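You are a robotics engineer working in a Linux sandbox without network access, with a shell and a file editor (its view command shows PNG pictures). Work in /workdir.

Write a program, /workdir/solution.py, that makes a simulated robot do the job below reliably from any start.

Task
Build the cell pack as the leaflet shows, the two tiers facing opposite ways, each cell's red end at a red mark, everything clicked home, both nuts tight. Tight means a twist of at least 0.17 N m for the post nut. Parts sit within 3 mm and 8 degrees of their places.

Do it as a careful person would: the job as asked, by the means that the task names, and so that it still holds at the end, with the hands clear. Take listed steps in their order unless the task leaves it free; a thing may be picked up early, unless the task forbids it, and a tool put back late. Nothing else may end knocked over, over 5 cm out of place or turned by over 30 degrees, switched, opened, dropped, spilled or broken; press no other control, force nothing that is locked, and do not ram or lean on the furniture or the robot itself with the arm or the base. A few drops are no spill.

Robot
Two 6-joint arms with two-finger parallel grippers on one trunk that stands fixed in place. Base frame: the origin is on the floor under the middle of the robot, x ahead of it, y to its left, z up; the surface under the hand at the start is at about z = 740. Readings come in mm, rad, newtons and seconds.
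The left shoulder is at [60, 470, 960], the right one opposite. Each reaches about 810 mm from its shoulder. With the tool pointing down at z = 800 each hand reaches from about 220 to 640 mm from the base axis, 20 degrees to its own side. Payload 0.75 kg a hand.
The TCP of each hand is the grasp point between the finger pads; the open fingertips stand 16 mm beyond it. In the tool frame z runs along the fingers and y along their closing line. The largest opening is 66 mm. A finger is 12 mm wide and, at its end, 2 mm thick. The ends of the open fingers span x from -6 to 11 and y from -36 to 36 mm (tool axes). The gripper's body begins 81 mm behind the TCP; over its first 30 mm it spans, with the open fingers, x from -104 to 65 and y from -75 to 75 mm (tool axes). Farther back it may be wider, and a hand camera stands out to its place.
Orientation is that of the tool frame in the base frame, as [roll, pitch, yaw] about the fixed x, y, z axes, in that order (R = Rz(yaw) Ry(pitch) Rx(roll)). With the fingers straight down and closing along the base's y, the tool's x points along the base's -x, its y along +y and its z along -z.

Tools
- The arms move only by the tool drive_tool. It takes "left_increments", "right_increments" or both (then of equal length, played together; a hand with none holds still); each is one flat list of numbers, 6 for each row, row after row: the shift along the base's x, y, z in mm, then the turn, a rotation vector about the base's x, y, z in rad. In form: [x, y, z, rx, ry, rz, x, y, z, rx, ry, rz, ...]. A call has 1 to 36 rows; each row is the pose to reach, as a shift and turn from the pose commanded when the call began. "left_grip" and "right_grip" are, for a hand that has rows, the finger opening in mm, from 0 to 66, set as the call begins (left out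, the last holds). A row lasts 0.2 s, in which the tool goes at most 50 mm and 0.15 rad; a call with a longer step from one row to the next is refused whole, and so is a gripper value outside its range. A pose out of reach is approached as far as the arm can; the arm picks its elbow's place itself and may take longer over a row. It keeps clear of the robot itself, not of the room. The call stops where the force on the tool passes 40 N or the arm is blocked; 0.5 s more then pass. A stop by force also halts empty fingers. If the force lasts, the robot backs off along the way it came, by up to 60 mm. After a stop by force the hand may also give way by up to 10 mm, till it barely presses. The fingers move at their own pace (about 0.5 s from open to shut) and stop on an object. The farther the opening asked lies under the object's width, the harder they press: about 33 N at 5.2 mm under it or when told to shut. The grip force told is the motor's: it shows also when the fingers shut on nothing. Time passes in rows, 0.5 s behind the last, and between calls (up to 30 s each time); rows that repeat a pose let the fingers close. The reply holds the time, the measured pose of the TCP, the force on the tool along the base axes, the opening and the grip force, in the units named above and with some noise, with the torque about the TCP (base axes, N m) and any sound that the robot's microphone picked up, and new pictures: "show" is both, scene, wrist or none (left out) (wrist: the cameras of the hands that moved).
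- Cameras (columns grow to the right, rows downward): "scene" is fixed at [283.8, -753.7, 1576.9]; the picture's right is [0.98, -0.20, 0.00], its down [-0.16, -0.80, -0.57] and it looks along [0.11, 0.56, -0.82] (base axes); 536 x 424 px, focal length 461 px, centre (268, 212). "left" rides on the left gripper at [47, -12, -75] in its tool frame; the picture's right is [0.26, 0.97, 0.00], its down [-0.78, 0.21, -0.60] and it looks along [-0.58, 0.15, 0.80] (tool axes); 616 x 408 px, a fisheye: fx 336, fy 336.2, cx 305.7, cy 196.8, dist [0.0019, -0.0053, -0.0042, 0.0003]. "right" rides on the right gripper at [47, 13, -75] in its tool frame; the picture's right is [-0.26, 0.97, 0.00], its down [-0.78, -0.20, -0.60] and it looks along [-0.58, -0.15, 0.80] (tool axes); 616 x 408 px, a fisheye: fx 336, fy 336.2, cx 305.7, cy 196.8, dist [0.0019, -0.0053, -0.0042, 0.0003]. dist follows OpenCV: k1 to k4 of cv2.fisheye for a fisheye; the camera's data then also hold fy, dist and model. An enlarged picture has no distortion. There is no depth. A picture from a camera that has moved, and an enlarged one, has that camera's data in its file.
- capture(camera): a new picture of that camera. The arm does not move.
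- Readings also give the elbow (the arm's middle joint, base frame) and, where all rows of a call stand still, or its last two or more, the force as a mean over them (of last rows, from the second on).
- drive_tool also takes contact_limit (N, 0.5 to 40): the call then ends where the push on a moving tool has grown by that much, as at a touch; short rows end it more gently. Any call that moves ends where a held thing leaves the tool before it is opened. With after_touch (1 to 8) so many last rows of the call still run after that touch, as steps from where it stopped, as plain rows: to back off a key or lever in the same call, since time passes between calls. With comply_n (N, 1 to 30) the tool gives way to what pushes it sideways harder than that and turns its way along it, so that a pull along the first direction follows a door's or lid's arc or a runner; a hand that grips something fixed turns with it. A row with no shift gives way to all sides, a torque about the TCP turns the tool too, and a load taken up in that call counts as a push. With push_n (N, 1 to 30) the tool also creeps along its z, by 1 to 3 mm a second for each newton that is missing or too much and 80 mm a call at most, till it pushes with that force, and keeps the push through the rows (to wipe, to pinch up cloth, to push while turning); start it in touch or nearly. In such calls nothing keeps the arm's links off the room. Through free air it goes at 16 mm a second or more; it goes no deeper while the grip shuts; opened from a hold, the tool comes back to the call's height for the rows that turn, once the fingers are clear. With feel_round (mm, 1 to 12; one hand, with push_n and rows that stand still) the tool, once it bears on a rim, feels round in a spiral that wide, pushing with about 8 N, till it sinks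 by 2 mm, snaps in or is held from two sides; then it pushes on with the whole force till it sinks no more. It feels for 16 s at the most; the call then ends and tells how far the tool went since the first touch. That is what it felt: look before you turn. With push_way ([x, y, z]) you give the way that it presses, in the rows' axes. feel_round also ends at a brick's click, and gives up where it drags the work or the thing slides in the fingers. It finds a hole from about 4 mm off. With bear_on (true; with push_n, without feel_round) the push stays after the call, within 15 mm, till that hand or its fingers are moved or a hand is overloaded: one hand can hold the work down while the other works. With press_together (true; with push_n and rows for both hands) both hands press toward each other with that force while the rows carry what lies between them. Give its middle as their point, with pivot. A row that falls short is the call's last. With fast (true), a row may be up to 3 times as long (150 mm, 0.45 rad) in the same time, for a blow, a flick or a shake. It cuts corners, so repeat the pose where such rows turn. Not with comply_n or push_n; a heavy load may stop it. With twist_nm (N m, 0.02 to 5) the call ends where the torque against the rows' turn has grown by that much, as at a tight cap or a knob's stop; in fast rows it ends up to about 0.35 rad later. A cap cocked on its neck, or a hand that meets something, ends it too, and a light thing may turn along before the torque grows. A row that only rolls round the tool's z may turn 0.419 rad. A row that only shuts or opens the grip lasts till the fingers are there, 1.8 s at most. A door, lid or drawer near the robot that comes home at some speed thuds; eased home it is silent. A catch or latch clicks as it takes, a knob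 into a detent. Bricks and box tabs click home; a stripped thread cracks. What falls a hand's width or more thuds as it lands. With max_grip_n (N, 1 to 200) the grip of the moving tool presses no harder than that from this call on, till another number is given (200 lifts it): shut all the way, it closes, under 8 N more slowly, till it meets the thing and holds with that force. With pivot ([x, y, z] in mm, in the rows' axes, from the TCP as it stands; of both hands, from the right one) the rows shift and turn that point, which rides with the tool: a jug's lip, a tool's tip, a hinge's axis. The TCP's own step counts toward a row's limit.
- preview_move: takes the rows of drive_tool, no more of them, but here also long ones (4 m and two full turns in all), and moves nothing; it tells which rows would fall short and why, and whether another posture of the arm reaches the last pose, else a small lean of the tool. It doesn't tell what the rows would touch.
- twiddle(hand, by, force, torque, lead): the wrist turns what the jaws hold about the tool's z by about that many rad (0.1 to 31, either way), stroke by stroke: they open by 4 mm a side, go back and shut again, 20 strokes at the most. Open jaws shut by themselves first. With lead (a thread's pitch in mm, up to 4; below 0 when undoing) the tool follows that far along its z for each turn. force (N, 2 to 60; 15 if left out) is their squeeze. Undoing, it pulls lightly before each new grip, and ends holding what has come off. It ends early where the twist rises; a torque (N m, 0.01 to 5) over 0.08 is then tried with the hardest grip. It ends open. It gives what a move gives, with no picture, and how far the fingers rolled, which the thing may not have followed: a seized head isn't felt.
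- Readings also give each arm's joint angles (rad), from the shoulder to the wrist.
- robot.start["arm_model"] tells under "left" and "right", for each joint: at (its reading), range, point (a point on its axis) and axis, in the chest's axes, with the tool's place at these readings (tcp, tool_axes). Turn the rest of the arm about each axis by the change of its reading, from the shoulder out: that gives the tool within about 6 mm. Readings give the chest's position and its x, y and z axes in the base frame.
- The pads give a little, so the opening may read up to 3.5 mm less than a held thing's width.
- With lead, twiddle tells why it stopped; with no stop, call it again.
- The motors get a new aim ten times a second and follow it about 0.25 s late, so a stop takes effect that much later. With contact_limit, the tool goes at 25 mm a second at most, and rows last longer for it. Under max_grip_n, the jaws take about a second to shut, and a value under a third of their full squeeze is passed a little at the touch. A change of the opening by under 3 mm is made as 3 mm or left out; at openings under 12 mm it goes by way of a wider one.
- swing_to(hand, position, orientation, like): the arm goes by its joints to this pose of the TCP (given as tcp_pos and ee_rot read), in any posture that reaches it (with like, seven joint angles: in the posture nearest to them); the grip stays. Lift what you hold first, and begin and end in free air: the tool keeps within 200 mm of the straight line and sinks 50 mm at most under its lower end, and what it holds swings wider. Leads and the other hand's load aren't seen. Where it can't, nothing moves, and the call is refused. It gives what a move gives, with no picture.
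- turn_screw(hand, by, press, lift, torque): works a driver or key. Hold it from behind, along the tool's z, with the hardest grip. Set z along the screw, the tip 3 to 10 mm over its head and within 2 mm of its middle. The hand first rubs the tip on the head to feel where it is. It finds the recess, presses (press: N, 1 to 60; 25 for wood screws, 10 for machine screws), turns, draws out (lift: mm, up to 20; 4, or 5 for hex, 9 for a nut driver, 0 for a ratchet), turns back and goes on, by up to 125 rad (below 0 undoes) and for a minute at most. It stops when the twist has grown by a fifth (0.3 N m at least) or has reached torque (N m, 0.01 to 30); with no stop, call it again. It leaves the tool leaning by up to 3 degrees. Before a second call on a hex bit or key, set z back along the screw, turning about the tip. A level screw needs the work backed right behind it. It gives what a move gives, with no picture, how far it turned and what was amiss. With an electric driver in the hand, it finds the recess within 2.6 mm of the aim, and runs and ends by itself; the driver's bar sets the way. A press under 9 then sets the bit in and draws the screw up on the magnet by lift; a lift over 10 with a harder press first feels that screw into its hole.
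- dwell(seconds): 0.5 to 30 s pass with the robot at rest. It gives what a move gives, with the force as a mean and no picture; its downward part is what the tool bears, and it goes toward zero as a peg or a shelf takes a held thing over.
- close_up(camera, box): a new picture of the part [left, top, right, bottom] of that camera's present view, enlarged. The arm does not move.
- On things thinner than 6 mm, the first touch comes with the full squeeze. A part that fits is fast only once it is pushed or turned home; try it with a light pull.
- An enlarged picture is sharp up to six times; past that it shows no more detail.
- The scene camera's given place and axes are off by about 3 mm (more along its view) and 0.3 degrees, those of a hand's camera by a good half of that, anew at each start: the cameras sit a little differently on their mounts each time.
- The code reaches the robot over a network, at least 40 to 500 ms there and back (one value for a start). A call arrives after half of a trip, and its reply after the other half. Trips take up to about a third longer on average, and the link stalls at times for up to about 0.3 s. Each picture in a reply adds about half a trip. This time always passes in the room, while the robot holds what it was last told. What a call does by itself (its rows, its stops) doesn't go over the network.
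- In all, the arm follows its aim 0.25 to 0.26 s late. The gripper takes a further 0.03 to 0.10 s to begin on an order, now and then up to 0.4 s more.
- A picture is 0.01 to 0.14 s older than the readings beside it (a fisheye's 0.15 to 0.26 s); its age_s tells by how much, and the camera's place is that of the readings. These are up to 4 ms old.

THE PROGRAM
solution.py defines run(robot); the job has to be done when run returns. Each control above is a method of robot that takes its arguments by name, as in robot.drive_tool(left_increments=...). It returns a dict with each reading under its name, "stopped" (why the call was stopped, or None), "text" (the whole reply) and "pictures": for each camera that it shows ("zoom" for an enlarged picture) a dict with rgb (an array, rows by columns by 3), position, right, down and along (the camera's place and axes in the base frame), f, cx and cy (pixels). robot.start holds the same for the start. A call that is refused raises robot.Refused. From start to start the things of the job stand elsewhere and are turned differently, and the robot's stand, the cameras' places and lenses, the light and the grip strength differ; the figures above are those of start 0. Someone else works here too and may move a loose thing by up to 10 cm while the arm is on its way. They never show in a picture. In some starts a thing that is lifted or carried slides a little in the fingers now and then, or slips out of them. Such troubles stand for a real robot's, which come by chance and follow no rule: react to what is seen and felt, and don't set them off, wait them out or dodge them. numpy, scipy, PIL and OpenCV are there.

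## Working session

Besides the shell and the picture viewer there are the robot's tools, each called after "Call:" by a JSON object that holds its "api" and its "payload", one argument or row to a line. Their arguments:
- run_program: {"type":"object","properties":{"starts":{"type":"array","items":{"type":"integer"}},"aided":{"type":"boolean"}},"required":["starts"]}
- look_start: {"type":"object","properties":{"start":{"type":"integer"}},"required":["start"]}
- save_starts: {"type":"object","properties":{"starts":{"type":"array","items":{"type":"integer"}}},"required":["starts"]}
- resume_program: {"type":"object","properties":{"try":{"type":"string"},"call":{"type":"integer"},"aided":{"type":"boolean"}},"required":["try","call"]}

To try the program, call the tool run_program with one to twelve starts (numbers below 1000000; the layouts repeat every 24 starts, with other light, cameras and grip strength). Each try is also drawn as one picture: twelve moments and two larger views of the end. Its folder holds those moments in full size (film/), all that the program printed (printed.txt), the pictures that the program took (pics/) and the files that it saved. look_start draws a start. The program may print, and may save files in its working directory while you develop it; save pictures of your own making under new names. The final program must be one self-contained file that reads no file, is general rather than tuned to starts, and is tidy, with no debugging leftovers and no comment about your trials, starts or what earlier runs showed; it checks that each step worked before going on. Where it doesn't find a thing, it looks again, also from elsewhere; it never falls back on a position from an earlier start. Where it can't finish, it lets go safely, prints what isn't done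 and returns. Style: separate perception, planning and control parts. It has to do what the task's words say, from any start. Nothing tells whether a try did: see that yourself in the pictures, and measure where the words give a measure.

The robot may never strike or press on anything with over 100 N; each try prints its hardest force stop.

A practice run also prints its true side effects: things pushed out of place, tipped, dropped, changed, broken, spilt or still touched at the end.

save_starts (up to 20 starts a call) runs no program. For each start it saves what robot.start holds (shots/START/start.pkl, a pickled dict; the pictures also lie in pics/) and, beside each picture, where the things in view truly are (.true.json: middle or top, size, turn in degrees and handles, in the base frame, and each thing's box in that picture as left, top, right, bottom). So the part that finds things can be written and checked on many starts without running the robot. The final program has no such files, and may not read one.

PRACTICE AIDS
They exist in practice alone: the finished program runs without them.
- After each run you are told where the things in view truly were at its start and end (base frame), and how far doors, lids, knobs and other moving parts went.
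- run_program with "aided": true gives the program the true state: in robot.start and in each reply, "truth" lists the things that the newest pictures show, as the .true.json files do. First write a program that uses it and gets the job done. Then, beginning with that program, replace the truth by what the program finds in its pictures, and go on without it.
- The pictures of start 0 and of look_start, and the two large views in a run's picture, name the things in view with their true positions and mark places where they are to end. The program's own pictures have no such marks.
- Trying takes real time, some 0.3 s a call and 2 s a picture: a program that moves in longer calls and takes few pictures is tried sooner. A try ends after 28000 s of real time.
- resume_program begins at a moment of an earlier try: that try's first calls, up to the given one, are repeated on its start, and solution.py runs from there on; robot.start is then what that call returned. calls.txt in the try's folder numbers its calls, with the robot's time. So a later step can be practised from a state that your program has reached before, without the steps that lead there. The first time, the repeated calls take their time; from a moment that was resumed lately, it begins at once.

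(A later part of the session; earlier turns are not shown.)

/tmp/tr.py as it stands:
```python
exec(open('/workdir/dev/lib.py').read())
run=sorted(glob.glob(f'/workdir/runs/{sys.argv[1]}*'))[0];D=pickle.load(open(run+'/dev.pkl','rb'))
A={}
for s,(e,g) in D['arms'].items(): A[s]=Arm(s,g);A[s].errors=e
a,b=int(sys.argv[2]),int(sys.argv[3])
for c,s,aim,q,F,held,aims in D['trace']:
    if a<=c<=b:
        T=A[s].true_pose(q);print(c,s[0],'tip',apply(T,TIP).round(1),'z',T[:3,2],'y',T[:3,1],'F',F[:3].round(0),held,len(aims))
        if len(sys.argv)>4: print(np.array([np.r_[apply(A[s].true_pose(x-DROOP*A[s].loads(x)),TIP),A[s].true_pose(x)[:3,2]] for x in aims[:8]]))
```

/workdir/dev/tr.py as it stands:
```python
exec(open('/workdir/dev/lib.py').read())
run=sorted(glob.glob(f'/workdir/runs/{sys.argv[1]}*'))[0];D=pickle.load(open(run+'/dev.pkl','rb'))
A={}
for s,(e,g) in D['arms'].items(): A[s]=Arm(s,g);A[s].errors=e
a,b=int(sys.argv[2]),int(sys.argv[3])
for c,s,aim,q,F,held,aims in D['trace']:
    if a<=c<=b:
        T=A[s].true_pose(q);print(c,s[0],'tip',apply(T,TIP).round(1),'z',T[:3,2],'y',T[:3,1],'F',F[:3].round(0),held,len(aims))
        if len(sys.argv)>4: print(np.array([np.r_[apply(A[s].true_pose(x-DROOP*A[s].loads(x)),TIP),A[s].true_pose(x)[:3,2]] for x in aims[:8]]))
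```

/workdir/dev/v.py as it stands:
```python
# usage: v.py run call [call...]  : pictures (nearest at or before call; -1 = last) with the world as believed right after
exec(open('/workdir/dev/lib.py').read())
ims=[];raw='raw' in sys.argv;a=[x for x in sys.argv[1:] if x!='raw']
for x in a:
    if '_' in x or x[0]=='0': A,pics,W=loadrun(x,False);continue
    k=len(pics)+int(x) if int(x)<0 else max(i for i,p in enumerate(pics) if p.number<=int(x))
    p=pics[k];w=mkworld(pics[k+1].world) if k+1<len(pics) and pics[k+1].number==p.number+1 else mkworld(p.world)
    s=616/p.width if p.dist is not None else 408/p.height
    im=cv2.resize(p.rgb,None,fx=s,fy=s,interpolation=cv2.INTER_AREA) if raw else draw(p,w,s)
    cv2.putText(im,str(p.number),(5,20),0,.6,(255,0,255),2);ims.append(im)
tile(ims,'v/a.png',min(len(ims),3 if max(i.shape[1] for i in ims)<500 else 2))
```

View /workdir/v/a.png

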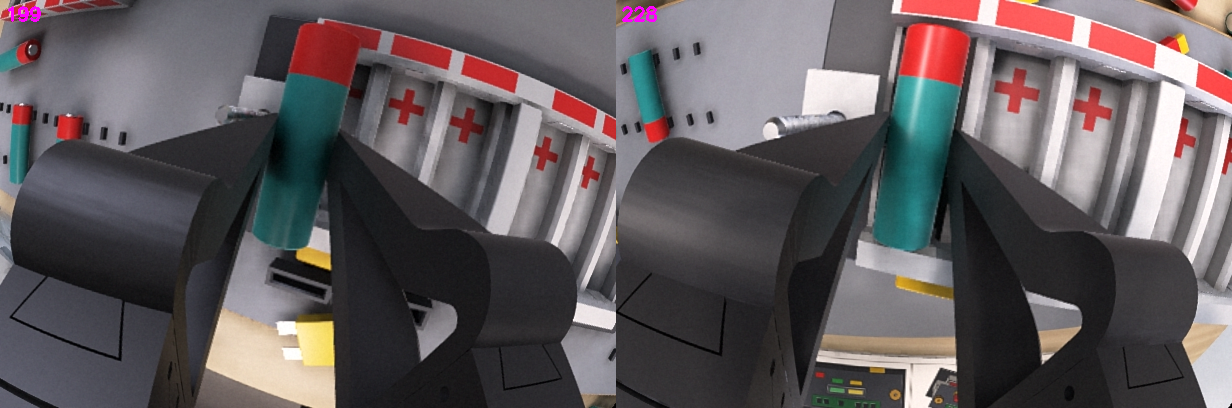

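```bash
cd /workdir; grep -h "released cell" runs/04[012]*/log.txt | grep -v "in pack \[ *-\?[0-9][0-9]\+\." | awk '{print $NF}' | sort | uniq -c; grep -h "released cell" runs/04[012]*/log.txt | grep -v "in pack \[ *-\?[0-9][0-9]\+\." | awk '$NF<21.4' | cut -c1-150;  awk '/checkpoint left nut/{f=1} f' runs/042_start8/log.txt | head -50 | cut -c1-200
```

```text
      1 18.60
      1 20.10
      1 20.20
      1 20.40
      2 20.60
      3 20.80
      2 20.90
      1 21.00
      1 21.10
      5 21.20
      1 21.40
      1 21.50
     11 21.60
      5 21.70
     50 21.80
     88 22.00
      2 22.10
      2 22.30
      1 22.50
      1 22.60
      1 22.90
  826 c413   released cell(475 23 778 y-0 e95) in pack [ 0.22 19.41 28.14  0.11 -0.29  0.01] gap 20.60
  320 c154   released cell(468 109 777 y1 e93) in pack [-0.82 74.76 27.44  0.11 -0.01  0.05] gap 18.60
  604 c345   released cell(466 -9 779 y1 e84) in pack [ -0.33 -19.52  28.57  -0.01   0.14   0.12] gap 21.20
 1078 c557   released cell(494 -73 801 y180 e21) in pack [ -0.26 -74.45  50.72  -0.03   0.39 179.75] gap 20.20
 1184 c618   released cell(494 -20 800 y180 e84) in pack [  -0.25  -20.02   50.49   -0.03   -0.26 -180.  ] gap 20.60
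  513 c279   released cell(454 92 779 y-0 e58) in pack [-0.56 73.52 28.93 -0.02  0.13  0.04] gap 20.80
  704 c413   released cell(453 -1 779 y-1 e96) in pack [ -0.23 -19.24  28.69  -0.01   0.21  -0.26] gap 21.20
  699 c376   released cell(484 12 778 y-0 e96) in pack [ 0.33 20.34 28.1   0.03  0.01 -0.16] gap 20.90
  956 c531   released cell(497 -79 801 y180 e33) in pack [ -0.14 -73.22  50.88  -0.05  -0.26 179.73] gap 21.20
  720 c429   released cell(477 90 802 y179 e98) in pack [ -0.24  74.63  51.94   0.12  -0.48 179.93] gap 21.20
  372 c174   released cell(463 97 778 y1 e32) in pack [-0.39 73.68 28.07  0.01  0.27  0.19] gap 20.10
 1092 c600   released cell(478 43 800 y-180 e86) in pack [ -0.19  19.98  49.15   0.51  -0.27 179.69] gap 21.10
  696 c403   released cell(453 -1 778 y-0 e92) in pack [ -0.46 -19.52  27.88  -0.08   0.11   0.14] gap 20.80
  619 c355   released cell(489 -9 778 y0 e96) in pack [  0.2  -19.82  28.51  -0.18  -0.05   0.13] gap 20.80
  670 c389   released cell(488 29 779 y0 e73) in pack [ 0.34 19.81 29.22 -0.05 -0.12 -0.  ] gap 21.20
  949 c575   released cell(502 -11 801 y180 e79) in pack [  -0.21  -19.96   51.23    0.1    -0.12 -179.97] gap 21.00
  388 c206   released cell(466 89 778 y-2 e98) in pack [-0.79 74.55 27.71  0.46  0.25 -0.15] gap 20.40
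  672 c338   released cell(487 -20 778 y-1 e81) in pack [ -0.69 -20.68  27.19  -0.45   0.28   0.03] gap 20.90
 1426 c775 == checkpoint left nut
 1426 c775 approach r nut(389 -166 762 y-0 e19) cost 0.08 tilts 2 0 w 22.50 34.50 to right nut
 1438 c781   measure nut 0.64 151 [-0.42  0.37  0.68  0.87  1.49  2.55]
 1438 c781   seen [-0.46  0.73  0.82  1.19  2.03  2.56] ok
 1443 c783   grasp miss [ 0.7   0.09  0.39  0.21 -0.1  -0.28] gap 22.80 33.00
 1459 c790   held 0.80 168 [-0.42  0.12  0.29  0.41 -0.19 -0.02]
 1461 c791   pack True [ 0.81 -0.14 -0.18  0.26 -0.29  0.29] [493.58   1.56 750.16]
 1464 c794   held 0.79 166 [ 0.   -0.02 -0.06  0.14 -0.04 -0.05]
 1466 c795   pack True [-0.17 -0.24 -0.22 -0.13 -0.01  0.11] [493.41   1.32 749.95]
 1472 c799   align 2.11 -> 0.21 in 4, above 9.1
 1474 c800   sink 16.08 [ -1.45  -1.13 -10.81] F [-4.2, -5.4, 6.5]
 1474 c800   enter right nut 0.00 [5.68] 
 1477 c802   let go nut 22.80
 1478 c803   released nut(492 -97 826 y-46 e20) in pack [ -0.08 -98.69  63.24   0.41  -0.08 -45.22] gap 34.80
 1482 c807   pack True [-0.36 -0.25  0.68  0.07  0.09 -0.18] [493.05   1.07 750.63]
 1482 c808   seated nut 0.69 170 [ 0.19  0.1   5.48 -0.56  0.66 -0.  ]
 1503 c817   pack True [ 0.08 -0.28  0.2   0.04 -0.01 -0.09] [493.13   0.8  750.83]
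 1503 c818   seated nut 0.70 170 [ 0.16  0.16  4.36 -0.63  0.41 -0.  ]
 1528 c830   pack True [-1.1  -0.34 -0.13 -0.02 -0.02 -0.31] [492.03   0.46 750.71]
 1528 c831   seated nut 0.71 173 [ 0.2   0.17  3.81 -0.67  0.66  0.01]
 1550 c843   pack True [-0.24 -0.23  0.02  0.01  0.02 -0.17] [491.8    0.23 750.73]
 1550 c844   seated nut 0.69 169 [ 0.12  0.17  2.3  -0.59  0.44 -0.  ]
 1570 c854   pack True [-0.9   0.2  -0.51  0.16 -0.03 -0.65] [490.9    0.43 750.22]
 1570 c855   seated nut 0.76 182 [ 0.29  0.    2.17 -0.17  0.56  0.  ]
 1592 c867   pack True [-0.94 -0.07  0.02 -0.09  0.16 -0.33] [489.96   0.37 750.24]
 1592 c868   seated nut 0.69 164 [-0.05 -0.25  0.67  0.55 -0.11  0.01]
 1608 c876 STOPPED drive_tool stopped in row 19 (right hand): the torque grew by the amount asked; the commanded pose is now the measured on
 1610 c877 STOPPED drive_tool stopped in row 1 (right hand): the held thing left the tool; the commanded pose is now the measured one
 1615 c880   pack False [0. 0. 0. 0. 0. 0.] [489.96   0.37 750.24]
 1615 c880   pack False [0. 0. 0. 0. 0. 0.] [489.96   0.37 750.24]
 1615 c880   pack False [0. 0. 0. 0. 0. 0.] [489.96   0.37 750.24]
 1615 c880 FAILED the pack does not show clearly
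 1627 c886   pack False [0. 0. 0. 0. 0. 0.] [489.96   0.37 750.24]
 1627 c886   pack False [0. 0. 0. 0. 0. 0.] [489.96   0.37 750.24]
 1627 c886   pack False [0. 0. 0. 0. 0. 0.] [489.96   0.37 750.24]
 1627 c886 !! relocate base(490 0 759 y-2 e0)
 1659 c897   unsteady 2
 1659 c897   pack True [-1.89 -0.87 -0.16 -0.91  0.63  0.91] [467.06  -3.75 750.08]
 1667 c902   pack True [ 1.04  0.79 -0.12  0.01  0.18 -0.82] [468.1   -2.96 749.96]
 1667 c903   seated nut 0.71 167 [-0.22 -0.07  0.37  0.28 -0.53 -0.  ]
 1678 c910 STOPPED drive_tool stopped in row 3 (right hand): the torque grew by the amount asked; the commanded pose is now the measured one
 1683 c914   pack True [ 0.23  0.   -0.18  0.12 -0.22 -0.15] [468.33  -2.96 749.78]
 1683 c915   seated nut 0.61 146 [ 0.09 -0.03  1.2   0.03  0.41 -0.01]
 1692 c922   twist 0.27 idle 0.06
 1695 c925 == checkpoint right nut
 1695 c925 approach l yell(449 175 754 y-1 e49) cost 2.91 tilts 3 0 w 28.80 40.80 to [279.55   4.24 744.45]
 1708 c931   measure yellow fuse 0.88 310 [ 0.08  0.68 -0.48 -7.88  1.34 -0.74]
 1708 c931   seen [-3.85 -1.01 -0.59 -2.18  3.02  0.38] ok
 1712 c933   grasp miss [ 0.3   0.22 -0.3  -0.1  -0.19 -0.16] gap 27.80 33.00
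 1722 c940   held 0.80 215 [-0.54  0.11  3.38 -0.47  2.05  0.03]
```

```bash
cd /workdir; python3 dev/tr.py 042_start8 866 882; sed -n 866,882p runs/042_start8/calls.txt | tr '\n' ';'; grep -n "c87[0-9]" runs/042_start8/log.txt | cut -c1-260; grep -h "held thing left" runs/0[34]*/log.txt | cut -c1-100; python3 dev/v.py 042_start8 867 880 897 902 raw
```

```text
867 r tip [ 485.7 -104.8  812.8] z [-0.   -0.01 -1.  ] y [-1.   -0.03  0.  ] F [-1. -1. -1.] None 1
870 r tip [488.8 -98.9 814. ] z [-0.   -0.01 -1.  ] y [ 0.41 -0.91  0.  ] F [ 2.  1. -4.] None 2
871 r tip [489.3 -97.3 814.4] z [-0. -0. -1.] y [ 0.41 -0.91 -0.  ] F [-6. -6. -4.] None 2
872 r tip [487.2 -97.8 812.1] z [-0.01 -0.   -1.  ] y [ 0.41 -0.91 -0.  ] F [9. 7. 2.] None 2
873 r tip [487.2 -98.  812.4] z [-0.01 -0.   -1.  ] y [ 0.41 -0.91 -0.  ] F [ 4.  4. -4.] None 2
874 r tip [487.5 -98.  813. ] z [-0.01 -0.   -1.  ] y [ 0.41 -0.91 -0.  ] F [ 3.  4. -1.] None 1
875 r tip [487.5 -98.1 812.9] z [-0.01 -0.   -1.  ] y [ 0.41 -0.91 -0.  ] F [-11.  -9.   0.] None 1
877 r tip [474.8 -80.  814.2] z [-0.01  0.03 -1.  ] y [0.96 0.3  0.  ] F [ 1.  1. -0.] None 1
880 r tip [ 488.7 -108.6  819.2] z [-0.05 -0.02 -1.  ] y [-1.    0.02  0.05] F [ 5.  3. -1.] None 1
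882 r tip [ 488.5 -108.6  853.8] z [-0.05 -0.02 -1.  ] y [-1.    0.02  0.05] F [-3. -2. -8.] None 5
866 1591.1 s swing_to;867 1592.1 s drive_tool;868 1593.4 s close_up;869 1595.4 s drive_tool;870 1596.6 s drive_tool;871 1597.7 s drive_tool;872 1598.9 s drive_tool;873 1600.1 s drive_tool;874 1601.6 s drive_tool;875 1602.5 s drive_tool;876 1608.1 s drive_tool;877 1609.7 s drive_tool;878 1612.8 s drive_tool;879 1613.8 s swing_to;880 1614.7 s drive_tool;881 1618.3 s swing_to;882 1620.1 s drive_tool;347: 1608 c876 STOPPED drive_tool stopped in row 19 (right hand): the torque grew by the amount asked; the commanded pose is now the measured on
348: 1610 c877 STOPPED drive_tool stopped in row 1 (right hand): the held thing left the tool; the commanded pose is now the measured one
  598 c262 STOPPED drive_tool stopped in row 4 (left hand): the held thing left the tool; the comman
 1631 c877 STOPPED drive_tool stopped in row 7 (right hand): the held thing left the tool; the comma
  694 c406 STOPPED swing_to stopped (left hand): the held thing left the tool; the commanded pose is
  694 c406   text ['stopped (left hand): the held thing left the tool; the commanded pose is now the
  329 c160 STOPPED drive_tool stopped in row 4 (left hand): the held thing left the tool; the comman
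  805 c487 STOPPED drive_tool stopped in row 17 (right hand): the held thing left the tool; the comm
 1610 c877 STOPPED drive_tool stopped in row 1 (right hand): the held thing left the tool; the comma
```

View /workdir/v/a.png

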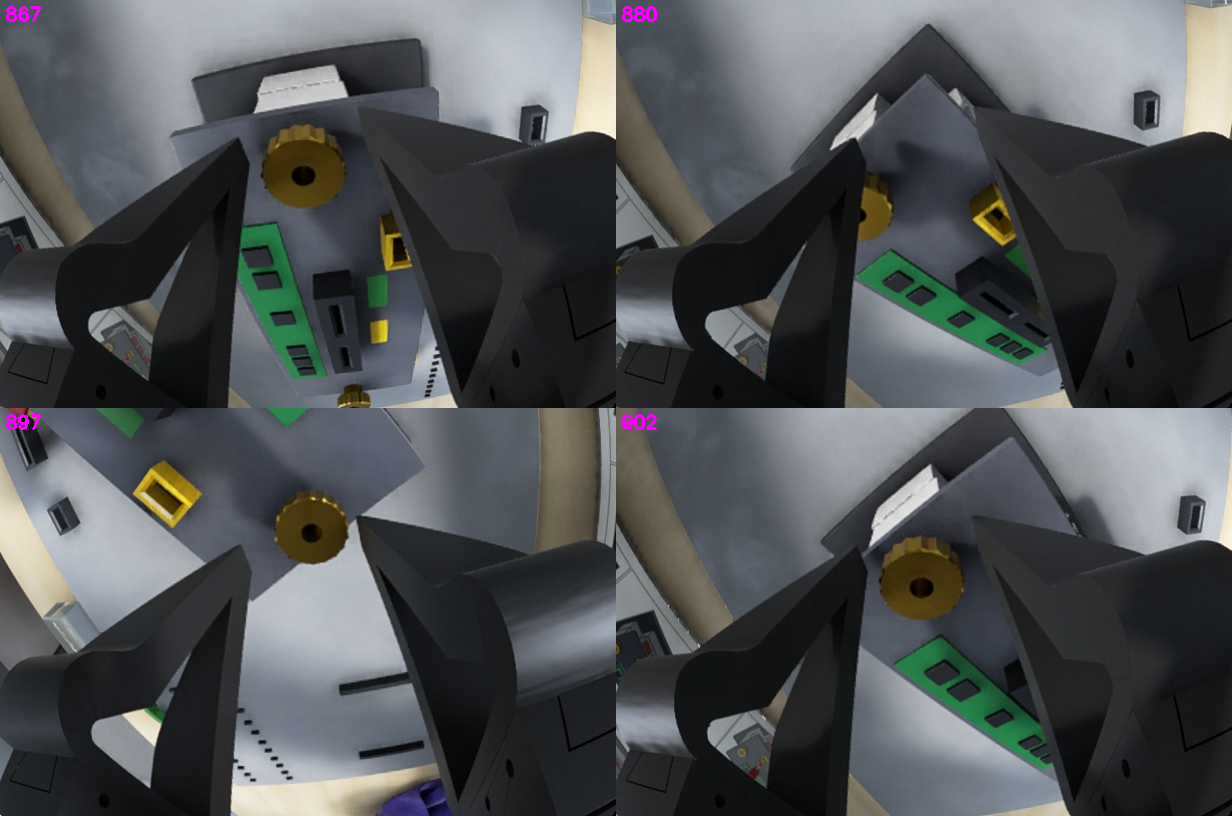

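```bash
cd /workdir; awk '/checkpoint cover/{f=1} f' runs/042_start8/log.txt | head -24 | cut -c1-200; grep "plug" runs/042_start8/log.txt | head -8 | cut -c1-100;  awk '/checkpoint right nut/{f=1} f' runs/042_start15/log.txt | head -60 | cut -c1-200; python3 dev/v.py 042_start8 1162 1187 042_start15 1049 1066
```

```text
 2087 c1162 == checkpoint cover
 2087 c1162 !! clarify plug(396 36 755 y-161 e26)
 2106 c1170   measure plug 0.05 45 [ -4.95  -7.78  64.92  38.94  99.96 -56.73]
 2115 c1174   measure plug 0.00 0 [13.3  38.3  55.99  0.    0.   -0.  ]
 2124 c1178   measure plug 0.00 11 [-12.55  -5.93   3.92  13.85 -15.84   5.67]
 2124 c1178 !! look_for plug(396 36 755 y-161 e26)
 2148 c1188   unsteady 2
 2148 c1188 !! clarify plug(368 20 755 y-140 e33)
 2152 c1192   measure plug 0.83 131 [-0.27  0.51  0.49 -0.22 -3.23 -3.06]
 2152 c1192 !! clarify plug(368 21 755 y-143 e33)
 2162 c1197   measure plug 0.90 159 [-0.18  0.77  0.5  -0.29  2.52  0.57]
 2162 c1197 !! clarify plug(367 21 756 y-143 e33)
 2170 c1201   measure plug 0.99 153 [ 0.16 -0.68  0.    0.84 -1.27  0.44]
 2170 c1201 !! clarify plug(368 21 756 y-142 e33)
 2177 c1205   measure plug 0.82 129 [ 0.1  -0.29 -0.35 -0.56 -1.34 -1.  ]
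 2177 c1205 FAILED no hand can get at the plug
 2186 c1211   pack True [ 0.62  0.23  0.48  0.32 -0.53  0.04] [467.96  -3.95 750.47]
 2186 c1211 !! clarify plug(368 20 755 y-143 e33)
 2195 c1215   measure plug 0.92 167 [-0.02  0.71  0.52 -0.31  2.61  0.51]
 2195 c1215 !! clarify plug(368 21 756 y-143 e33)
 2203 c1219   measure plug 0.99 154 [-0.16 -0.45  0.02  0.88 -1.28  0.45]
 2203 c1219 !! clarify plug(367 21 756 y-142 e33)
 2209 c1223   measure plug 0.81 130 [ 0.55 -0.18 -0.69 -0.53 -1.28 -0.94]
 2209 c1223 !! clarify plug(368 20 755 y-143 e33)
  272 c123 fuse(532 -318 760 y-1 e0) base(534 -48 759 y-1 e0) uppe(537 223 751 y179 e0) mat(490 -47 
 2087 c1162 !! clarify plug(396 36 755 y-161 e26)
 2106 c1170   measure plug 0.05 45 [ -4.95  -7.78  64.92  38.94  99.96 -56.73]
 2115 c1174   measure plug 0.00 0 [13.3  38.3  55.99  0.    0.   -0.  ]
 2124 c1178   measure plug 0.00 11 [-12.55  -5.93   3.92  13.85 -15.84   5.67]
 2124 c1178 !! look_for plug(396 36 755 y-161 e26)
 2148 c1188 !! clarify plug(368 20 755 y-140 e33)
 2152 c1192   measure plug 0.83 131 [-0.27  0.51  0.49 -0.22 -3.23 -3.06]
 1580 c973 == checkpoint right nut
 1580 c973 approach r yell(497 -187 754 y-180 e79) cost 2.43 tilts 2 0 w 28.80 40.80 to [330.   -67.1  744.45]
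 1584 c977   measure yellow fuse 0.85 148 [  -0.39   20.67   -3.34   -0.24  -48.62 -172.17]
 1584 c977   seen [  -0.36   21.13   -3.42   -0.95  -44.2  -173.79] REPLAN
 1584 c977 approach r yell(497 -186 756 y1 e68) cost 1.23 tilts 26 38 w 28.80 40.80 to yellow fuse
 1590 c981   measure yellow fuse 0.86 319 [  0.15 -21.19   3.47   1.18  41.87 174.6 ]
 1590 c981   seen [  0.15 -21.19   3.47   1.18  41.87 174.6 ] REPLAN
 1590 c981 approach r yell(497 -187 754 y-180 e68) cost 2.42 tilts 0 0 w 28.80 40.80 to [330.   -67.1  744.45]
 1596 c985   measure yellow fuse 0.84 146 [  -0.27   20.75   -3.27    0.31  -47.47 -172.41]
 1596 c985   seen [  -0.26   21.14   -3.32   -0.63  -41.43 -174.88] REPLAN
 1596 c985 approach r yell(497 -186 756 y0 e67) cost 1.24 tilts 26 38 w 28.80 40.80 to yellow fuse
 1601 c989   measure yellow fuse 0.83 134 [-0.14  2.02 -0.35  2.85  0.07  0.13]
 1601 c989   seen [-0.14  2.02 -0.35  2.85  0.07  0.13] ok
 1608 c994   grasp miss [-0.33 -0.56  0.07 -0.02  0.09  0.12] gap 27.70 33.10
 1619 c1001   held 0.94 99 [-1.46 -0.83 -0.52 -0.19 -1.29 -0.19]
 1620 c1002   pack True [ 0.24 -0.08 -0.1  -0.04  0.09 -0.08] [463.26   6.06 750.15]
 1624 c1005   held 0.93 98 [ 0.03 -0.15 -0.03  0.54  0.06  0.19]
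 1625 c1006   pack True [-0.26 -0.08  0.05  0.01  0.06 -0.03] [463.01   5.99 750.2 ]
 1634 c1014   align 1.69 -> 0.97 in 8, above 7.2
 1636 c1015   sink 14.17 [ -1.67  -3.21 -16.45] F [-6.7, -10.8, 2.1]
 1638 c1018   held 0.94 99 [ 0.01  0.02 -0.07  0.17  0.02  0.1 ]
 1638 c1018   enter yellow fuse 0.00 [-0.78 -0.68] 
 1646 c1023   press 21 [-2.65 -0.83 -2.13] from [ 0.83  1.85 -0.73] tilt39 [10. 18. 26.]
 1646 c1023   let go yellow fuse 27.70
 1647 c1024   released yell(460 25 830 y92 e67) in pack [-2.61 18.4  69.36 -0.76  0.3   0.68] gap 40.90
 1664 c1032   unsteady 2
 1664 c1032   pack True [ 0.23  0.43 -0.33  0.08 -0.28 -0.07] [463.24   6.42 749.88]
 1666 c1033   align 0.54 -> 0.54 in 0, above 7.6
 1667 c1034   sink 9.63 [ -1.86   2.1  -11.23] F [-6.7, 8.0, 1.0]
 1678 c1041   press 31 [ -7.39   7.46 -17.79] from [-1.02  1.58 -1.6 ] tilt15 [ 15. -16.  24.]
 1686 c1047   pack True [-0.43  0.02  0.94 -0.07 -0.16  0.35] [462.81   6.44 750.81]
 1686 c1048   seated yellow fuse 0.41 45 [ 0.02  0.21 -1.37 -0.33  0.09 -0.05]
 1692 c1052   pack True [-0.09  0.6  -0.5   0.19  0.36 -0.31] [462.72   7.03 750.32]
 1692 c1053   seated yellow fuse 0.14 23 [-0.09  0.01  6.54 -0.05 -0.04  0.04]
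 1700 c1057   pack True [-0.26 -0.39  0.26 -0.34 -0.25  0.18] [462.46   6.65 750.58]
 1700 c1058   seated yellow fuse 0.25 42 [ 0.03 -0.04  1.08  0.2   0.04 -0.03]
 1700 c1058 FAILED the yellow fuse does not sit in its place
 1709 c1064   pack True [ 0.42  0.17 -0.22  0.1  -0.22 -0.21] [462.87   6.81 750.36]
 1709 c1064 approach l yell(462 26 838 y92 e67) cost 0.21 tilts 15 15 w 8.90 20.90 to yellow fuse
 1715 c1067 !! clarify yell(462 26 838 y92 e67)
 1715 c1067 !! look_for yell(462 26 838 y92 e67)
 1732 c1076   seen [0. 0. 0. 0. 0. 0.] REPLAN
 1732 c1076 !! survey 0 380
 1781 c1102   unsteady 2
 1837 c1132   unsteady 2
 1851 c1140   unsteady 2
 1895 c1164   surveyed 27 21
 1895 c1164 FAILED no yellow fuse is to be seen
 1908 c1172   pack True [-0.16  0.15  0.09 -0.02  0.    0.06] [462.71   6.97 750.45]
 1908 c1172 !! survey 0 380
 2006 c1224   unsteady 2
 2091 c1269   surveyed 30 21
 2091 c1269 FAILED no yellow fuse is to be seen
 2105 c1277   pack True [-0.16 -0.28  0.03  0.03  0.01 -0.01] [462.55   6.68 750.47]
 2105 c1277 !! survey 0 380
 2228 c1339   unsteady 2
 2252 c1352   unsteady 2
 2285 c1370   surveyed 28 21
 2285 c1370 FAILED no yellow fuse is to be seen
 2298 c1378   pack True [ 0.4   0.05 -0.05  0.03 -0.07 -0.02] [462.96   6.73 750.43]
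```

View /workdir/v/a.png

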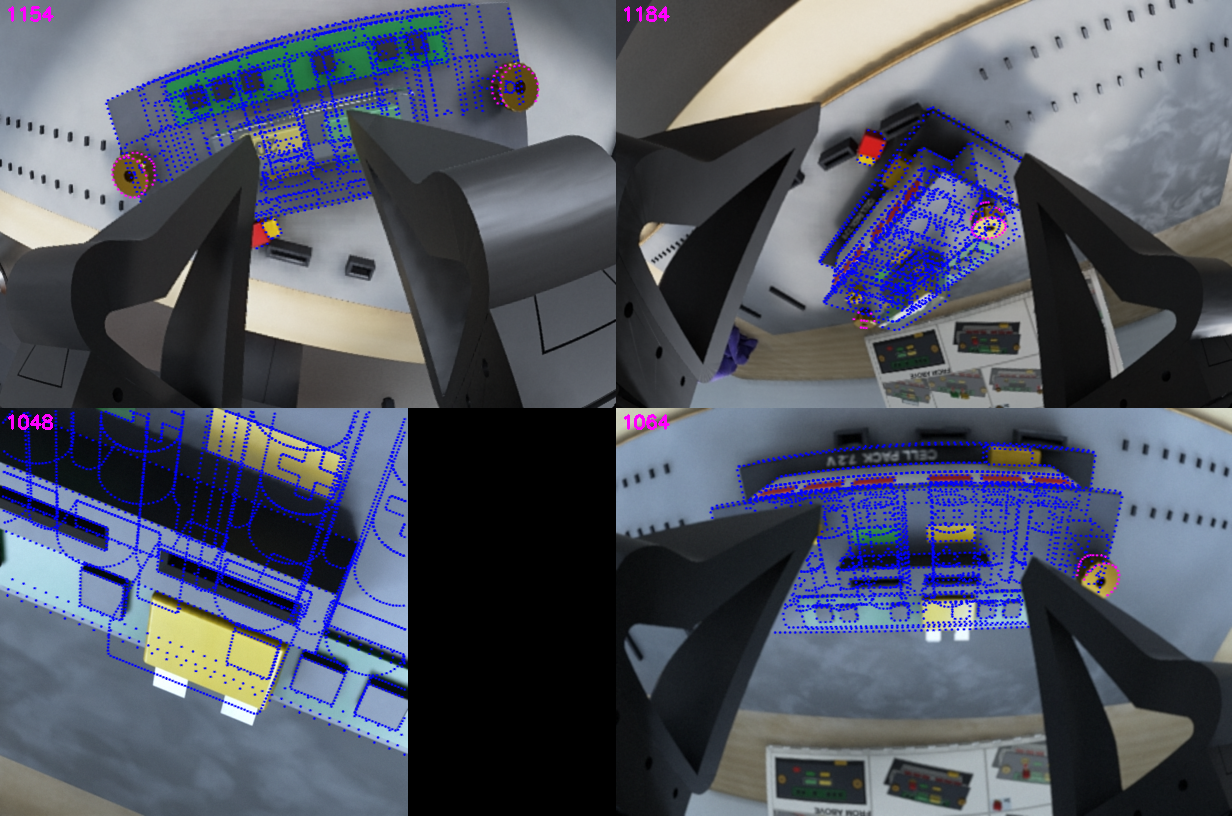

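```bash
cd /workdir; cat src/f_find.py; python3 dev/v.py 042_start15 977 981 985 989 1001 1018 raw
```

```text
# =====================================================================================
# Perception: finding the parts
# =====================================================================================

class HandPicture(Picture):
    """A picture of a hand's camera, whose pose follows the arm's calibration."""

    def __init__(self, data, arm, q, gap):
        super().__init__(data)
        self.arm, self.q, self.gap = arm, q, gap
        self.recalibrate()

    def recalibrate(self):
        self.tool = self.arm.true_pose(self.q)
        self.camera = self.tool @ self.arm.mount()
        self.screens = [(finger_shape(self.gap), inv(self.arm.mount()))]


class Finder:
    """Keeps the world and the arms' calibration in step with the pictures."""

    def __init__(self, world, arms):
        self.world, self.calibration = world, Calibration(arms)

    def sight_fingers(self, picture):
        """Learn from the fingertips in a picture how the camera sits on the hand."""
        picture.screens = []
        fit = fit_shape([picture], fingertip_shape(picture.gap), picture.tool, [2, 2, 2, 0.004, 0.004, 0.004], spacing=4)
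        if fit.share > 0.5:
            fit.place, turn = inv(picture.tool) @ fit.place, np.kron(np.eye(2), picture.tool[:3, :3])
            fit.information = turn.T @ fit.information @ turn
            self.calibration.add_sighting(picture.arm, None, picture.arm.mount(), fit, None)
            self.calibration.solve(1)
        picture.recalibrate()

    def fit_level(self, picture, thing, reach=None, swing=3):
        """Fit one of the large level parts, where it is expected or within a reach (along x and y) and a swing (degrees) of that."""
        shape, others, guesses = thing.kind.shape, self.world.bodies(without=[thing]), [thing.place]
        if thing.kind is BASE:
            shape, others = self.world.pack_shape(), self.world.bodies(without=self.world.pack())
        if reach is not None:
            top = thing.place[2, 3] + (7 if thing.kind is DECK else max(s.points[:, 2].max() for s in shape if s.radius > 80))
            strips = int(reach[1] / 70) + 1
            guesses = [search_shape(picture, shape, shift(y=reach[1] * (2 * k + 1 - strips) / strips) @ thing.place, top, (70 + swing, 125),
                                    (reach[0], reach[1] / strips), np.arange(-swing, swing + 1, 3) * DEG, 2.0)[1] for k in range(strips)]
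        fits = [fit_shape([picture], shape, guess, [10, 10, 10, 0.07, 0.07, 0.07], others, 4 if reach is None else 6) for guess in guesses]
        best = max(fits, key=lambda fit: fit.share * min(fit.count, 100))
        best = fit_shape([picture], shape, best.place, [10, 10, 10, 0.07, 0.07, 0.07], others, 2)
        return best if best.share > 0.6 and best.count > 60 else None

    def sight(self, picture, thing, reach=None):
        """Measure a large level part and improve the calibration by it. Returns its pose as this picture has it, or None."""
        fit = self.fit_level(picture, thing, reach)
        if fit is None:
            return None
        seen = inv(picture.camera) @ fit.place
        if thing.landmark is None:
            thing.landmark = self.calibration.add_place(flat(*fit.place[:2, 3], thing.place[2, 3], heading(fit.place[:, 0])))
        self.calibration.add_sighting(picture.arm, picture.q, picture.camera, fit, thing.landmark)
        self.calibration.solve(2)
        for other in self.world.things:
            if other.landmark is not None:
                other.place = self.calibration.places[other.landmark]
        picture.recalibrate()
        return picture.camera @ seen

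    def ground(self, points, radius=0):
        """The level of the table, the mat or a large part under points: the highest within a radius, or for one below 0 the lowest."""
        x, y, _ = np.moveaxis(apply(inv(self.world.the(MAT).place), points), -1, 0)
        level = np.where((MAT_SPAN[0][0] < x) & (x < MAT_SPAN[0][1]) & (np.abs(y) < MAT_SPAN[1][1]), MAT_Z, TABLE_Z)
        return np.maximum(level, self.world.platforms().height(points, radius))[()]

    def on_table(self, points, margin=0):
        x, y, _ = np.moveaxis(apply(inv(self.world.the(MAT).place), points), -1, 0)
        return (x > TABLE_SPAN[0][0] - margin) & (x < MAT_SPAN[0][1]) & (np.abs(y) < TABLE_SPAN[1][1]) & ((y > -440) | (x < -20))

    def neighbours(self, point, without=()):
        """The bodies that may hide something at a point or lie behind it."""
        return [(thing.kind.shape, thing.place) for thing in self.world.things if thing not in without
                and thing.kind is not COVER and np.linalg.norm(thing.middle - point) < 80 + thing.kind.shape[0].radius]

    def refit(self, picture, kind, place, without=(), reach=3.0, height_doubt=1.0):
        """Fit a small part near a pose. The fit's share is lessened where the part's tint is missing."""
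        others = self.neighbours(place[:3, 3], without)
        fit = fit_shape([picture], kind.shape, place, [5, 5, height_doubt, 0.15, 0.15, 0.15], others, reach, spacing=5)
        fit.share *= min(1.0, 1.3 * self.tinted_share(picture, kind, fit.place, others)[0])
        return fit

    def measure(self, picture, thing):
        """Fit a small part in an enlarged picture, which also tells its height and how it leans."""
        def fitted(place):
            for reach in (4, 1.5):
                fit = self.refit(picture, kind, self.grounded(picture, kind, place), [thing], reach, 4)
                place = fit.place
            return fit

        def variants(place, steps):
            middle = apply(place, kind.shape[0].middle)
            return [shift(*middle + step[:3]) @ spin(step[3:]) @ shift(*-middle) @ place for step in steps]

        def best_of(places):
            return max(map(fitted, places), key=lambda fit: fit.share)

        kind, sight = thing.kind, thing.middle - picture.camera[:3, 3]
        steps = np.vstack([np.r_[sight * 8 / sight[2], 0, 0, 0], np.eye(6)[3:] * 0.45])
        best = fitted(thing.place)
        if best.share < kind.convincing + 0.1 and kind.tints:
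            best = best_of([best.place, self.identify(picture, kind, picture.pixels(thing.middle), [thing]).place])
        for _ in range(3):
            if kind in (YELLOW_FUSE, GREEN_FUSE):
                best = best_of([best.place] + variants(best.place, [np.r_[0, 0, 0, np.pi * best.place[:3, 0]]]))
            if best.share > kind.convincing + 0.1:
                break
            before, best = best, best_of([best.place] + variants(best.place, np.vstack([steps, -steps])))
            if best.share < before.share + 0.03:
                break
        return best

    def grounded(self, picture, kind, place):
        """A pose moved along the line of sight till the part neither floats nor lies under the ground."""
        points, sight = apply(place, kind.skin), place[:3, 3] - picture.camera[:3, 3]
        over_lowest, over_highest = ((points[:, 2] - self.ground(points, radius)).min() for radius in (-4, 2))
        if kind is COVER:
            over_lowest = max(over_lowest, points[:, 2].min() - MAT_Z)
        return shift(*sight * (max(-2 - over_lowest, 0) - max(over_highest - 4, 0)) / sight[2]) @ place

    def tinted_share(self, picture, kind, place, others):
        """Of each coloured piece of a part, the least share that has its tint where it shows, and the least share that shows."""
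        view, tinted, showing = inv(picture.camera), 1.0, 1.0
        for solid, core, tint in zip(kind.shape, kind.cores, kind.tints):
            pixels = picture.pixels(apply(place, core))
            rays = picture.rays(pixels)
            depth, colour, _ = cast([(kind.shape, view @ place)], rays)
            shows = picture.inside(pixels, 3) & (cast(picture.screens + [(solids, view @ at) for solids, at in others], rays)[0] > depth - 3)
            own, showing = shows & (colour == solid.colour).all(1), min(showing, shows.mean())
            if own.mean() > 0.25:
                rgb = picture.sample(pixels[own], picture.rgb)
                glare = 0.7 * ramp(rgb[:, :2].min(1) / max(np.quantile(picture.rgb[::4, ::4, :2].min(2), 0.998), 200), 0.8, 0.9)
                tinted = min(tinted, float(np.maximum(tints(rgb[None])[0, :, tint], glare).mean()))
        return tinted, showing

    def identify(self, picture, kind, pixel, without=()):
        """The best fit of a kind of part to the patch of colour at a pixel."""
        line = picture.on_level(np.tile(pixel, (40, 1)), np.linspace(MAT_Z + 88, MAT_Z + 10, 40)[:, None])
        grounds = self.ground(line, -1)
        ground = grounds[np.argmax(np.r_[line[:-1, 2] < grounds[:-1] + 10, True])]
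        point = picture.on_level(pixel, ground + 10)
        nearby = [(coloured(solids), at) for solids, at in self.neighbours(point, without)]
        size, fits = kind.shape[0].radius + 14, []
        for rest in kind.rests:
            yaws = [0] if kind is NUT and abs(rest[2, 2]) > 0.9 else np.arange(0, 360, 15) * DEG
            guess = search_shape(picture, kind.shape, shift(*point[:2], ground) @ rest, ground + 10, (size, size), (22, 22), yaws, 1.5, nearby)[1]
            middle = apply(guess, kind.shape[0].middle)
            for turn in (0,) if kind is CELL or len(yaws) == 1 else (0, np.pi):
                fits.append(self.refit(picture, kind, flat(*middle, turn) @ shift(*-middle) @ guess, without))
                fits[-1].share *= 1 if rest is kind.rests[0] else 0.9
        best = max(fits, key=lambda fit: fit.share)
        return self.refit(picture, kind, self.grounded(picture, kind, best.place), without, 1.5)

    def recheck(self, picture, thing):
        """A new fit of a known small part, or None if too little of it shows."""
        if picture.scale(thing.middle) < 0.9 or self.tinted_share(picture, thing.kind, thing.place, self.neighbours(thing.middle, [thing]))[1] < 0.6:
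            return None
        fit = self.refit(picture, thing.kind, thing.place, [thing])
        if fit.share < 0.7:
            again = self.refit(picture, thing.kind, self.refit(picture, thing.kind, thing.place, [thing], 8.0).place, [thing])
            fit = again if again.share > fit.share else fit
        return fit

    def crowded(self, kind, place):
        """Whether a part would be inside another one."""
        return any(solid.distance(apply(inv(at) @ place, kind.cores[0])).min() < 0
                   for solids, at in self.neighbours(place[:3, 3]) if solids is not MAT.shape for solid in solids)

    def discover(self, picture, free):
        """Yield the kind and fit of each coloured part that lies on the free pixels."""
        tint = tints(picture.rgb)
        pixels = np.argwhere(free & (tint.max(2) > 0.5))[:, ::-1]
        points = picture.on_level(pixels, MAT_Z + 5)
        usable = pixels[picture.clear(pixels) & self.on_table(points, 30) & (np.linalg.norm(points - picture.camera[:3, 3], axis=1) < 380)]
        free = np.zeros_like(free)
        free[usable[:, 1], usable[:, 0]] = True
        for kinds in ((CELL,), (PLUG,), (GREEN_FUSE,), (YELLOW_FUSE, NUT)):
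            while True:
                _, labels, sizes, middles = cv2.connectedComponentsWithStats((free & (tint[..., kinds[0].tints[0]] > 0.5)).astype(np.uint8))
                k = 1 + sizes[1:, 4].argmax() if len(sizes) > 1 else 0
                if not k or sizes[k, 4] < (300 if CELL in kinds else 110) * picture.scale(picture.on_level(middles[k], MAT_Z)) ** 2:
                    break
                fit, kind = max(((self.identify(picture, kind, middles[k]), kind) for kind in kinds), key=lambda pair: pair[0].share)
                covered = picture.silhouette(kind.shape, fit.place, 3.0)
                if fit.share > 0.55 and self.tinted_share(picture, kind, fit.place, [])[1] > 0.6 and (covered & (labels == k)).any():
                    yield kind, fit
                    free &= ~covered
                else:
                    free &= labels != k

    def scan(self, picture):
        """Refit the coloured loose parts that a picture shows, add those that are new and forget those that are gone."""
        world, free, doubtful = self.world, np.ones((picture.height, picture.width), bool), []
        for thing in list(world.things):
            fit = self.recheck(picture, thing) if thing.kind.tints and thing.loose else None
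            if fit is not None and fit.share < 0.5:
                doubtful.append(thing)
                world.things.remove(thing)
            elif thing.kind not in (MAT, COVER):
                free &= ~picture.silhouette(coloured(thing.kind.shape) if thing.kind in LARGE else thing.kind.shape,
                                            thing.place if fit is None else fit.place, 4.0)
                if fit is not None and fit.share * fit.count > 0.7 * thing.evidence:
                    thing.place, thing.evidence = fit.place, fit.share * fit.count
        for kind, fit in self.discover(picture, free):
            if not self.crowded(kind, fit.place):
                same = [old for old in doubtful if old.kind is kind and np.linalg.norm(old.place[:3, 3] - fit.place[:3, 3]) < 30]
                thing = doubtful.pop(doubtful.index(same[0])) if same else Thing(kind, fit.place)
                thing.place, thing.evidence = fit.place, fit.share * fit.count
                world.things.append(thing)
        for thing in doubtful:
            if not self.crowded(thing.kind, thing.place) and self.tinted_share(picture, thing.kind, thing.place, self.neighbours(thing.middle))[0] > 0.3:
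                world.things.append(thing)

    def track_pack(self, picture, reach=4.0):
        """Measure where the pack stands. Returns whether it was found."""
        pack = self.world.pack()
        shape, others, place = self.world.pack_shape(), self.world.bodies(without=pack), pack[0].place
        fit = Fit(flat(*place[:2, 3], MAT_Z, heading(place[:, 0])))
        for limit, spread in ((reach, [5, 5, 1, 0.005, 0.005, 0.03]), (1.5, [2, 2, 2, 0.01, 0.01, 0.02])):
            fit = fit_shape([picture], shape, fit.place, spread, others, limit)
        if fit.share > 0.5 and fit.count > 40:
            self.world.move_pack(fit.place)
            return True
        return False

    def fit_held(self, picture, thing):
        """Fit the part that is between the fingers: it can only have slid and turned in their plane."""
        others, axes, best = self.neighbours(thing.middle, [thing]), picture.tool[:3, :3], Fit(thing.place)
        for slid, turned in ((0, 0), (4, 0), (8, 0), (2, 0.2), (2, -0.2)):
            about = shift(*apply(picture.tool, TIP))
            fit = Fit(shift(z=-slid) @ about @ spin(axes[:, 1] * turned) @ inv(about) @ thing.place)
            for reach in (4, 1.5):
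                fit = fit_shape([picture], thing.kind.shape, fit.place, [2, 1, 1, 0.03, 0.1, 0.03], others, reach, 5, axes)
            best = max(best, fit, key=lambda one: one.share)
            if best.share > thing.kind.convincing + 0.1:
                break
        return best

    def fit_seated(self, picture, thing, above=0.0):
        """Fit a part that is in its seat or about a height above it. Returns the fit, and the part's pose in the seat's frame."""
        home, others = self.world.the(BASE).place @ thing.seat.home, self.neighbours(thing.middle, [thing])
        fits = [fit_shape([picture], thing.kind.shape, shift(z=z) @ home, [0.3, 0.3, 4, 0.02, 0.02, 0.01], others, 2.5, 5)
                for z in {0.0, above / 2, above}]
        best = max(fits, key=lambda fit: fit.share)
        return best, inv(home) @ best.place

    def open_side(self, picture, cover):
        """Light through the cover's open side crosses one wall only. Returns how much bluer it is through its top than through its foot."""
        view, (width, length, height) = inv(picture.camera), COVER_SIZE
        pixels = corners(np.arange(0, picture.width, 4), np.arange(0, picture.height, 4), [0])[:, :2]
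        rays, rgb = picture.rays(pixels), picture.sample(pixels, cv2.blur(picture.rgb, (5, 5))) + 1.0
        behind = cast(picture.screens + [(solids, view @ at) for solids, at in self.world.bodies([cover])], rays)[1]

        def through(solids):
            return np.isfinite(cast([(solids, view @ cover.place)], rays)[0])

        def face(z, inset):
            return through([mark(around(0, width - inset), around(0, length - inset), z, SMOKE)])

        blue = np.full(len(pixels), np.nan)
        for ground in (MAT_BLUE, WOOD):
            over = (behind == ground).all(1)
            if (over & ~through(COVER.shape)).sum() > 100:
                tint = np.log(rgb[:, 2] / rgb[:, 0])
                blue[over] = tint[over] - np.median(tint[over & ~through(COVER.shape)])
        foot, top = (blue[face(z, 6) & ~face(height - z, 0) & np.isfinite(blue)] for z in (0, height))
        squarely = abs(unit(cover.middle - picture.camera[:3, 3]) @ cover.place[:3, 2])
        return ramp(squarely, 0.25, 0.5) * (np.quantile(top, 0.75) - np.quantile(foot, 0.75)) if min(len(foot), len(top)) > 40 else 0.0

    def bare_grounds(self, picture):
        """Masks of the pixels that show no known thing: over the table and mat together, over the mat, and over the table."""
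        mat, size = self.world.the(MAT), (picture.width, picture.height)
        pixels = np.stack(np.meshgrid(np.arange(1.5, picture.width, 4), np.arange(1.5, picture.height, 4)), -1)
        shown = picture.clear(pixels) & self.on_table(picture.on_level(pixels, TABLE_Z), -4)
        on_mat = self.ground(picture.on_level(pixels, MAT_Z - 4)) > TABLE_Z
        free = cv2.dilate(tints(picture.rgb)[..., (IS_GREEN, IS_TEAL)].max(2), np.ones((5, 5))) < 0.7
        for thing in self.world.things:
            if thing.kind is not COVER:
                free &= ~picture.silhouette(thing.kind.shape[2:] if thing is mat else thing.kind.shape, thing.place, 3.5)
        return [free & (cv2.erode(cv2.resize(mask.astype(np.uint8), size), np.ones((9, 9), np.uint8)) > 0)
                for mask in (shown, shown & on_mat, shown & ~on_mat)]

    def search_cover(self, pictures, middle, reach):
        """The likeliest poses of the clear cover within a reach of a point: where its bluish haze and its outlines show together."""
        step, masks, found = 1.5, [self.bare_grounds(picture) for picture in pictures], []
        xs, ys = (middle[k] + np.arange(-reach[k] - 50, reach[k] + 50, step) for k in (0, 1))

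        @lru_cache(maxsize=None)
        def field(of, level):
            grid = np.stack(np.broadcast_arrays(xs[:, None], ys, level), -1)
            fields, worths = zip(*(of(picture, shown[0] if of is edge_field else shown[1:], grid) for picture, shown in zip(pictures, masks)))
            return sum(fields) / (sum(worths) + 0.7)[..., None]

        for rest, ground in product(COVER.rests[:2] + COVER.rests[3:], (MAT_Z, TABLE_Z)):
            sizes, yaws = np.abs(rest[:3, :3]) @ COVER_SIZE, np.arange(0, 180, 4) * DEG
            seen = np.dstack([field(edge_field, ground + sizes[2]) + 0.7 * field(edge_field, ground), field(haze_field, MAT_Z + 6)])
            best, turned = np.zeros(seen.shape[:2], np.float32), np.zeros(seen.shape[:2])
            for yaw in yaws:
                template = rectangle_template(sizes[:2], yaw, step)
                match = sum(cv2.filter2D(seen[..., k], -1, template[..., k], borderType=cv2.BORDER_CONSTANT) for k in range(3))
                best, turned = np.maximum(best, match), np.where(match > best, yaw, turned)
            for _ in range(2):
                row, column = np.unravel_index(best.argmax(), best.shape)
                place = flat(xs[row], ys[column], ground, turned[row, column]) @ rest
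                points = apply(place, COVER.skin)
                if 0.15 < np.mean(np.abs(self.ground(points) - ground) < 5):
                    found.append((best[row, column], place))
                best[np.hypot(xs[:, None] - xs[row], ys - ys[column]) < 60] = 0
        return sorted(found, key=lambda pair: -pair[0])

    def open_ground(self, depth):
        """Spots where a loose part may lie, from left to right, between the table's front edge and a depth behind it."""
        spots = apply(self.world.the(MAT).place, corners(TABLE_SPAN[0][0] + np.arange(5, depth, 30), np.arange(-540, 541, 30), [0]))
        spots = spots[self.on_table(spots) & (self.ground(spots, 20) <= MAT_Z)]
        return spots[np.argsort(-spots[:, 1])]

    @staticmethod
    def shows_well(picture, spots):
        """Whether a picture would show the whole of a part at each spot."""
        ring = spots[:, None] + 27 * turns(2, np.arange(6) * np.pi / 3)[:, :, 0]
        return picture.clear(picture.pixels(ring)).all(1) & (np.linalg.norm(spots - picture.camera[:3, 3], axis=1) < 330)
```

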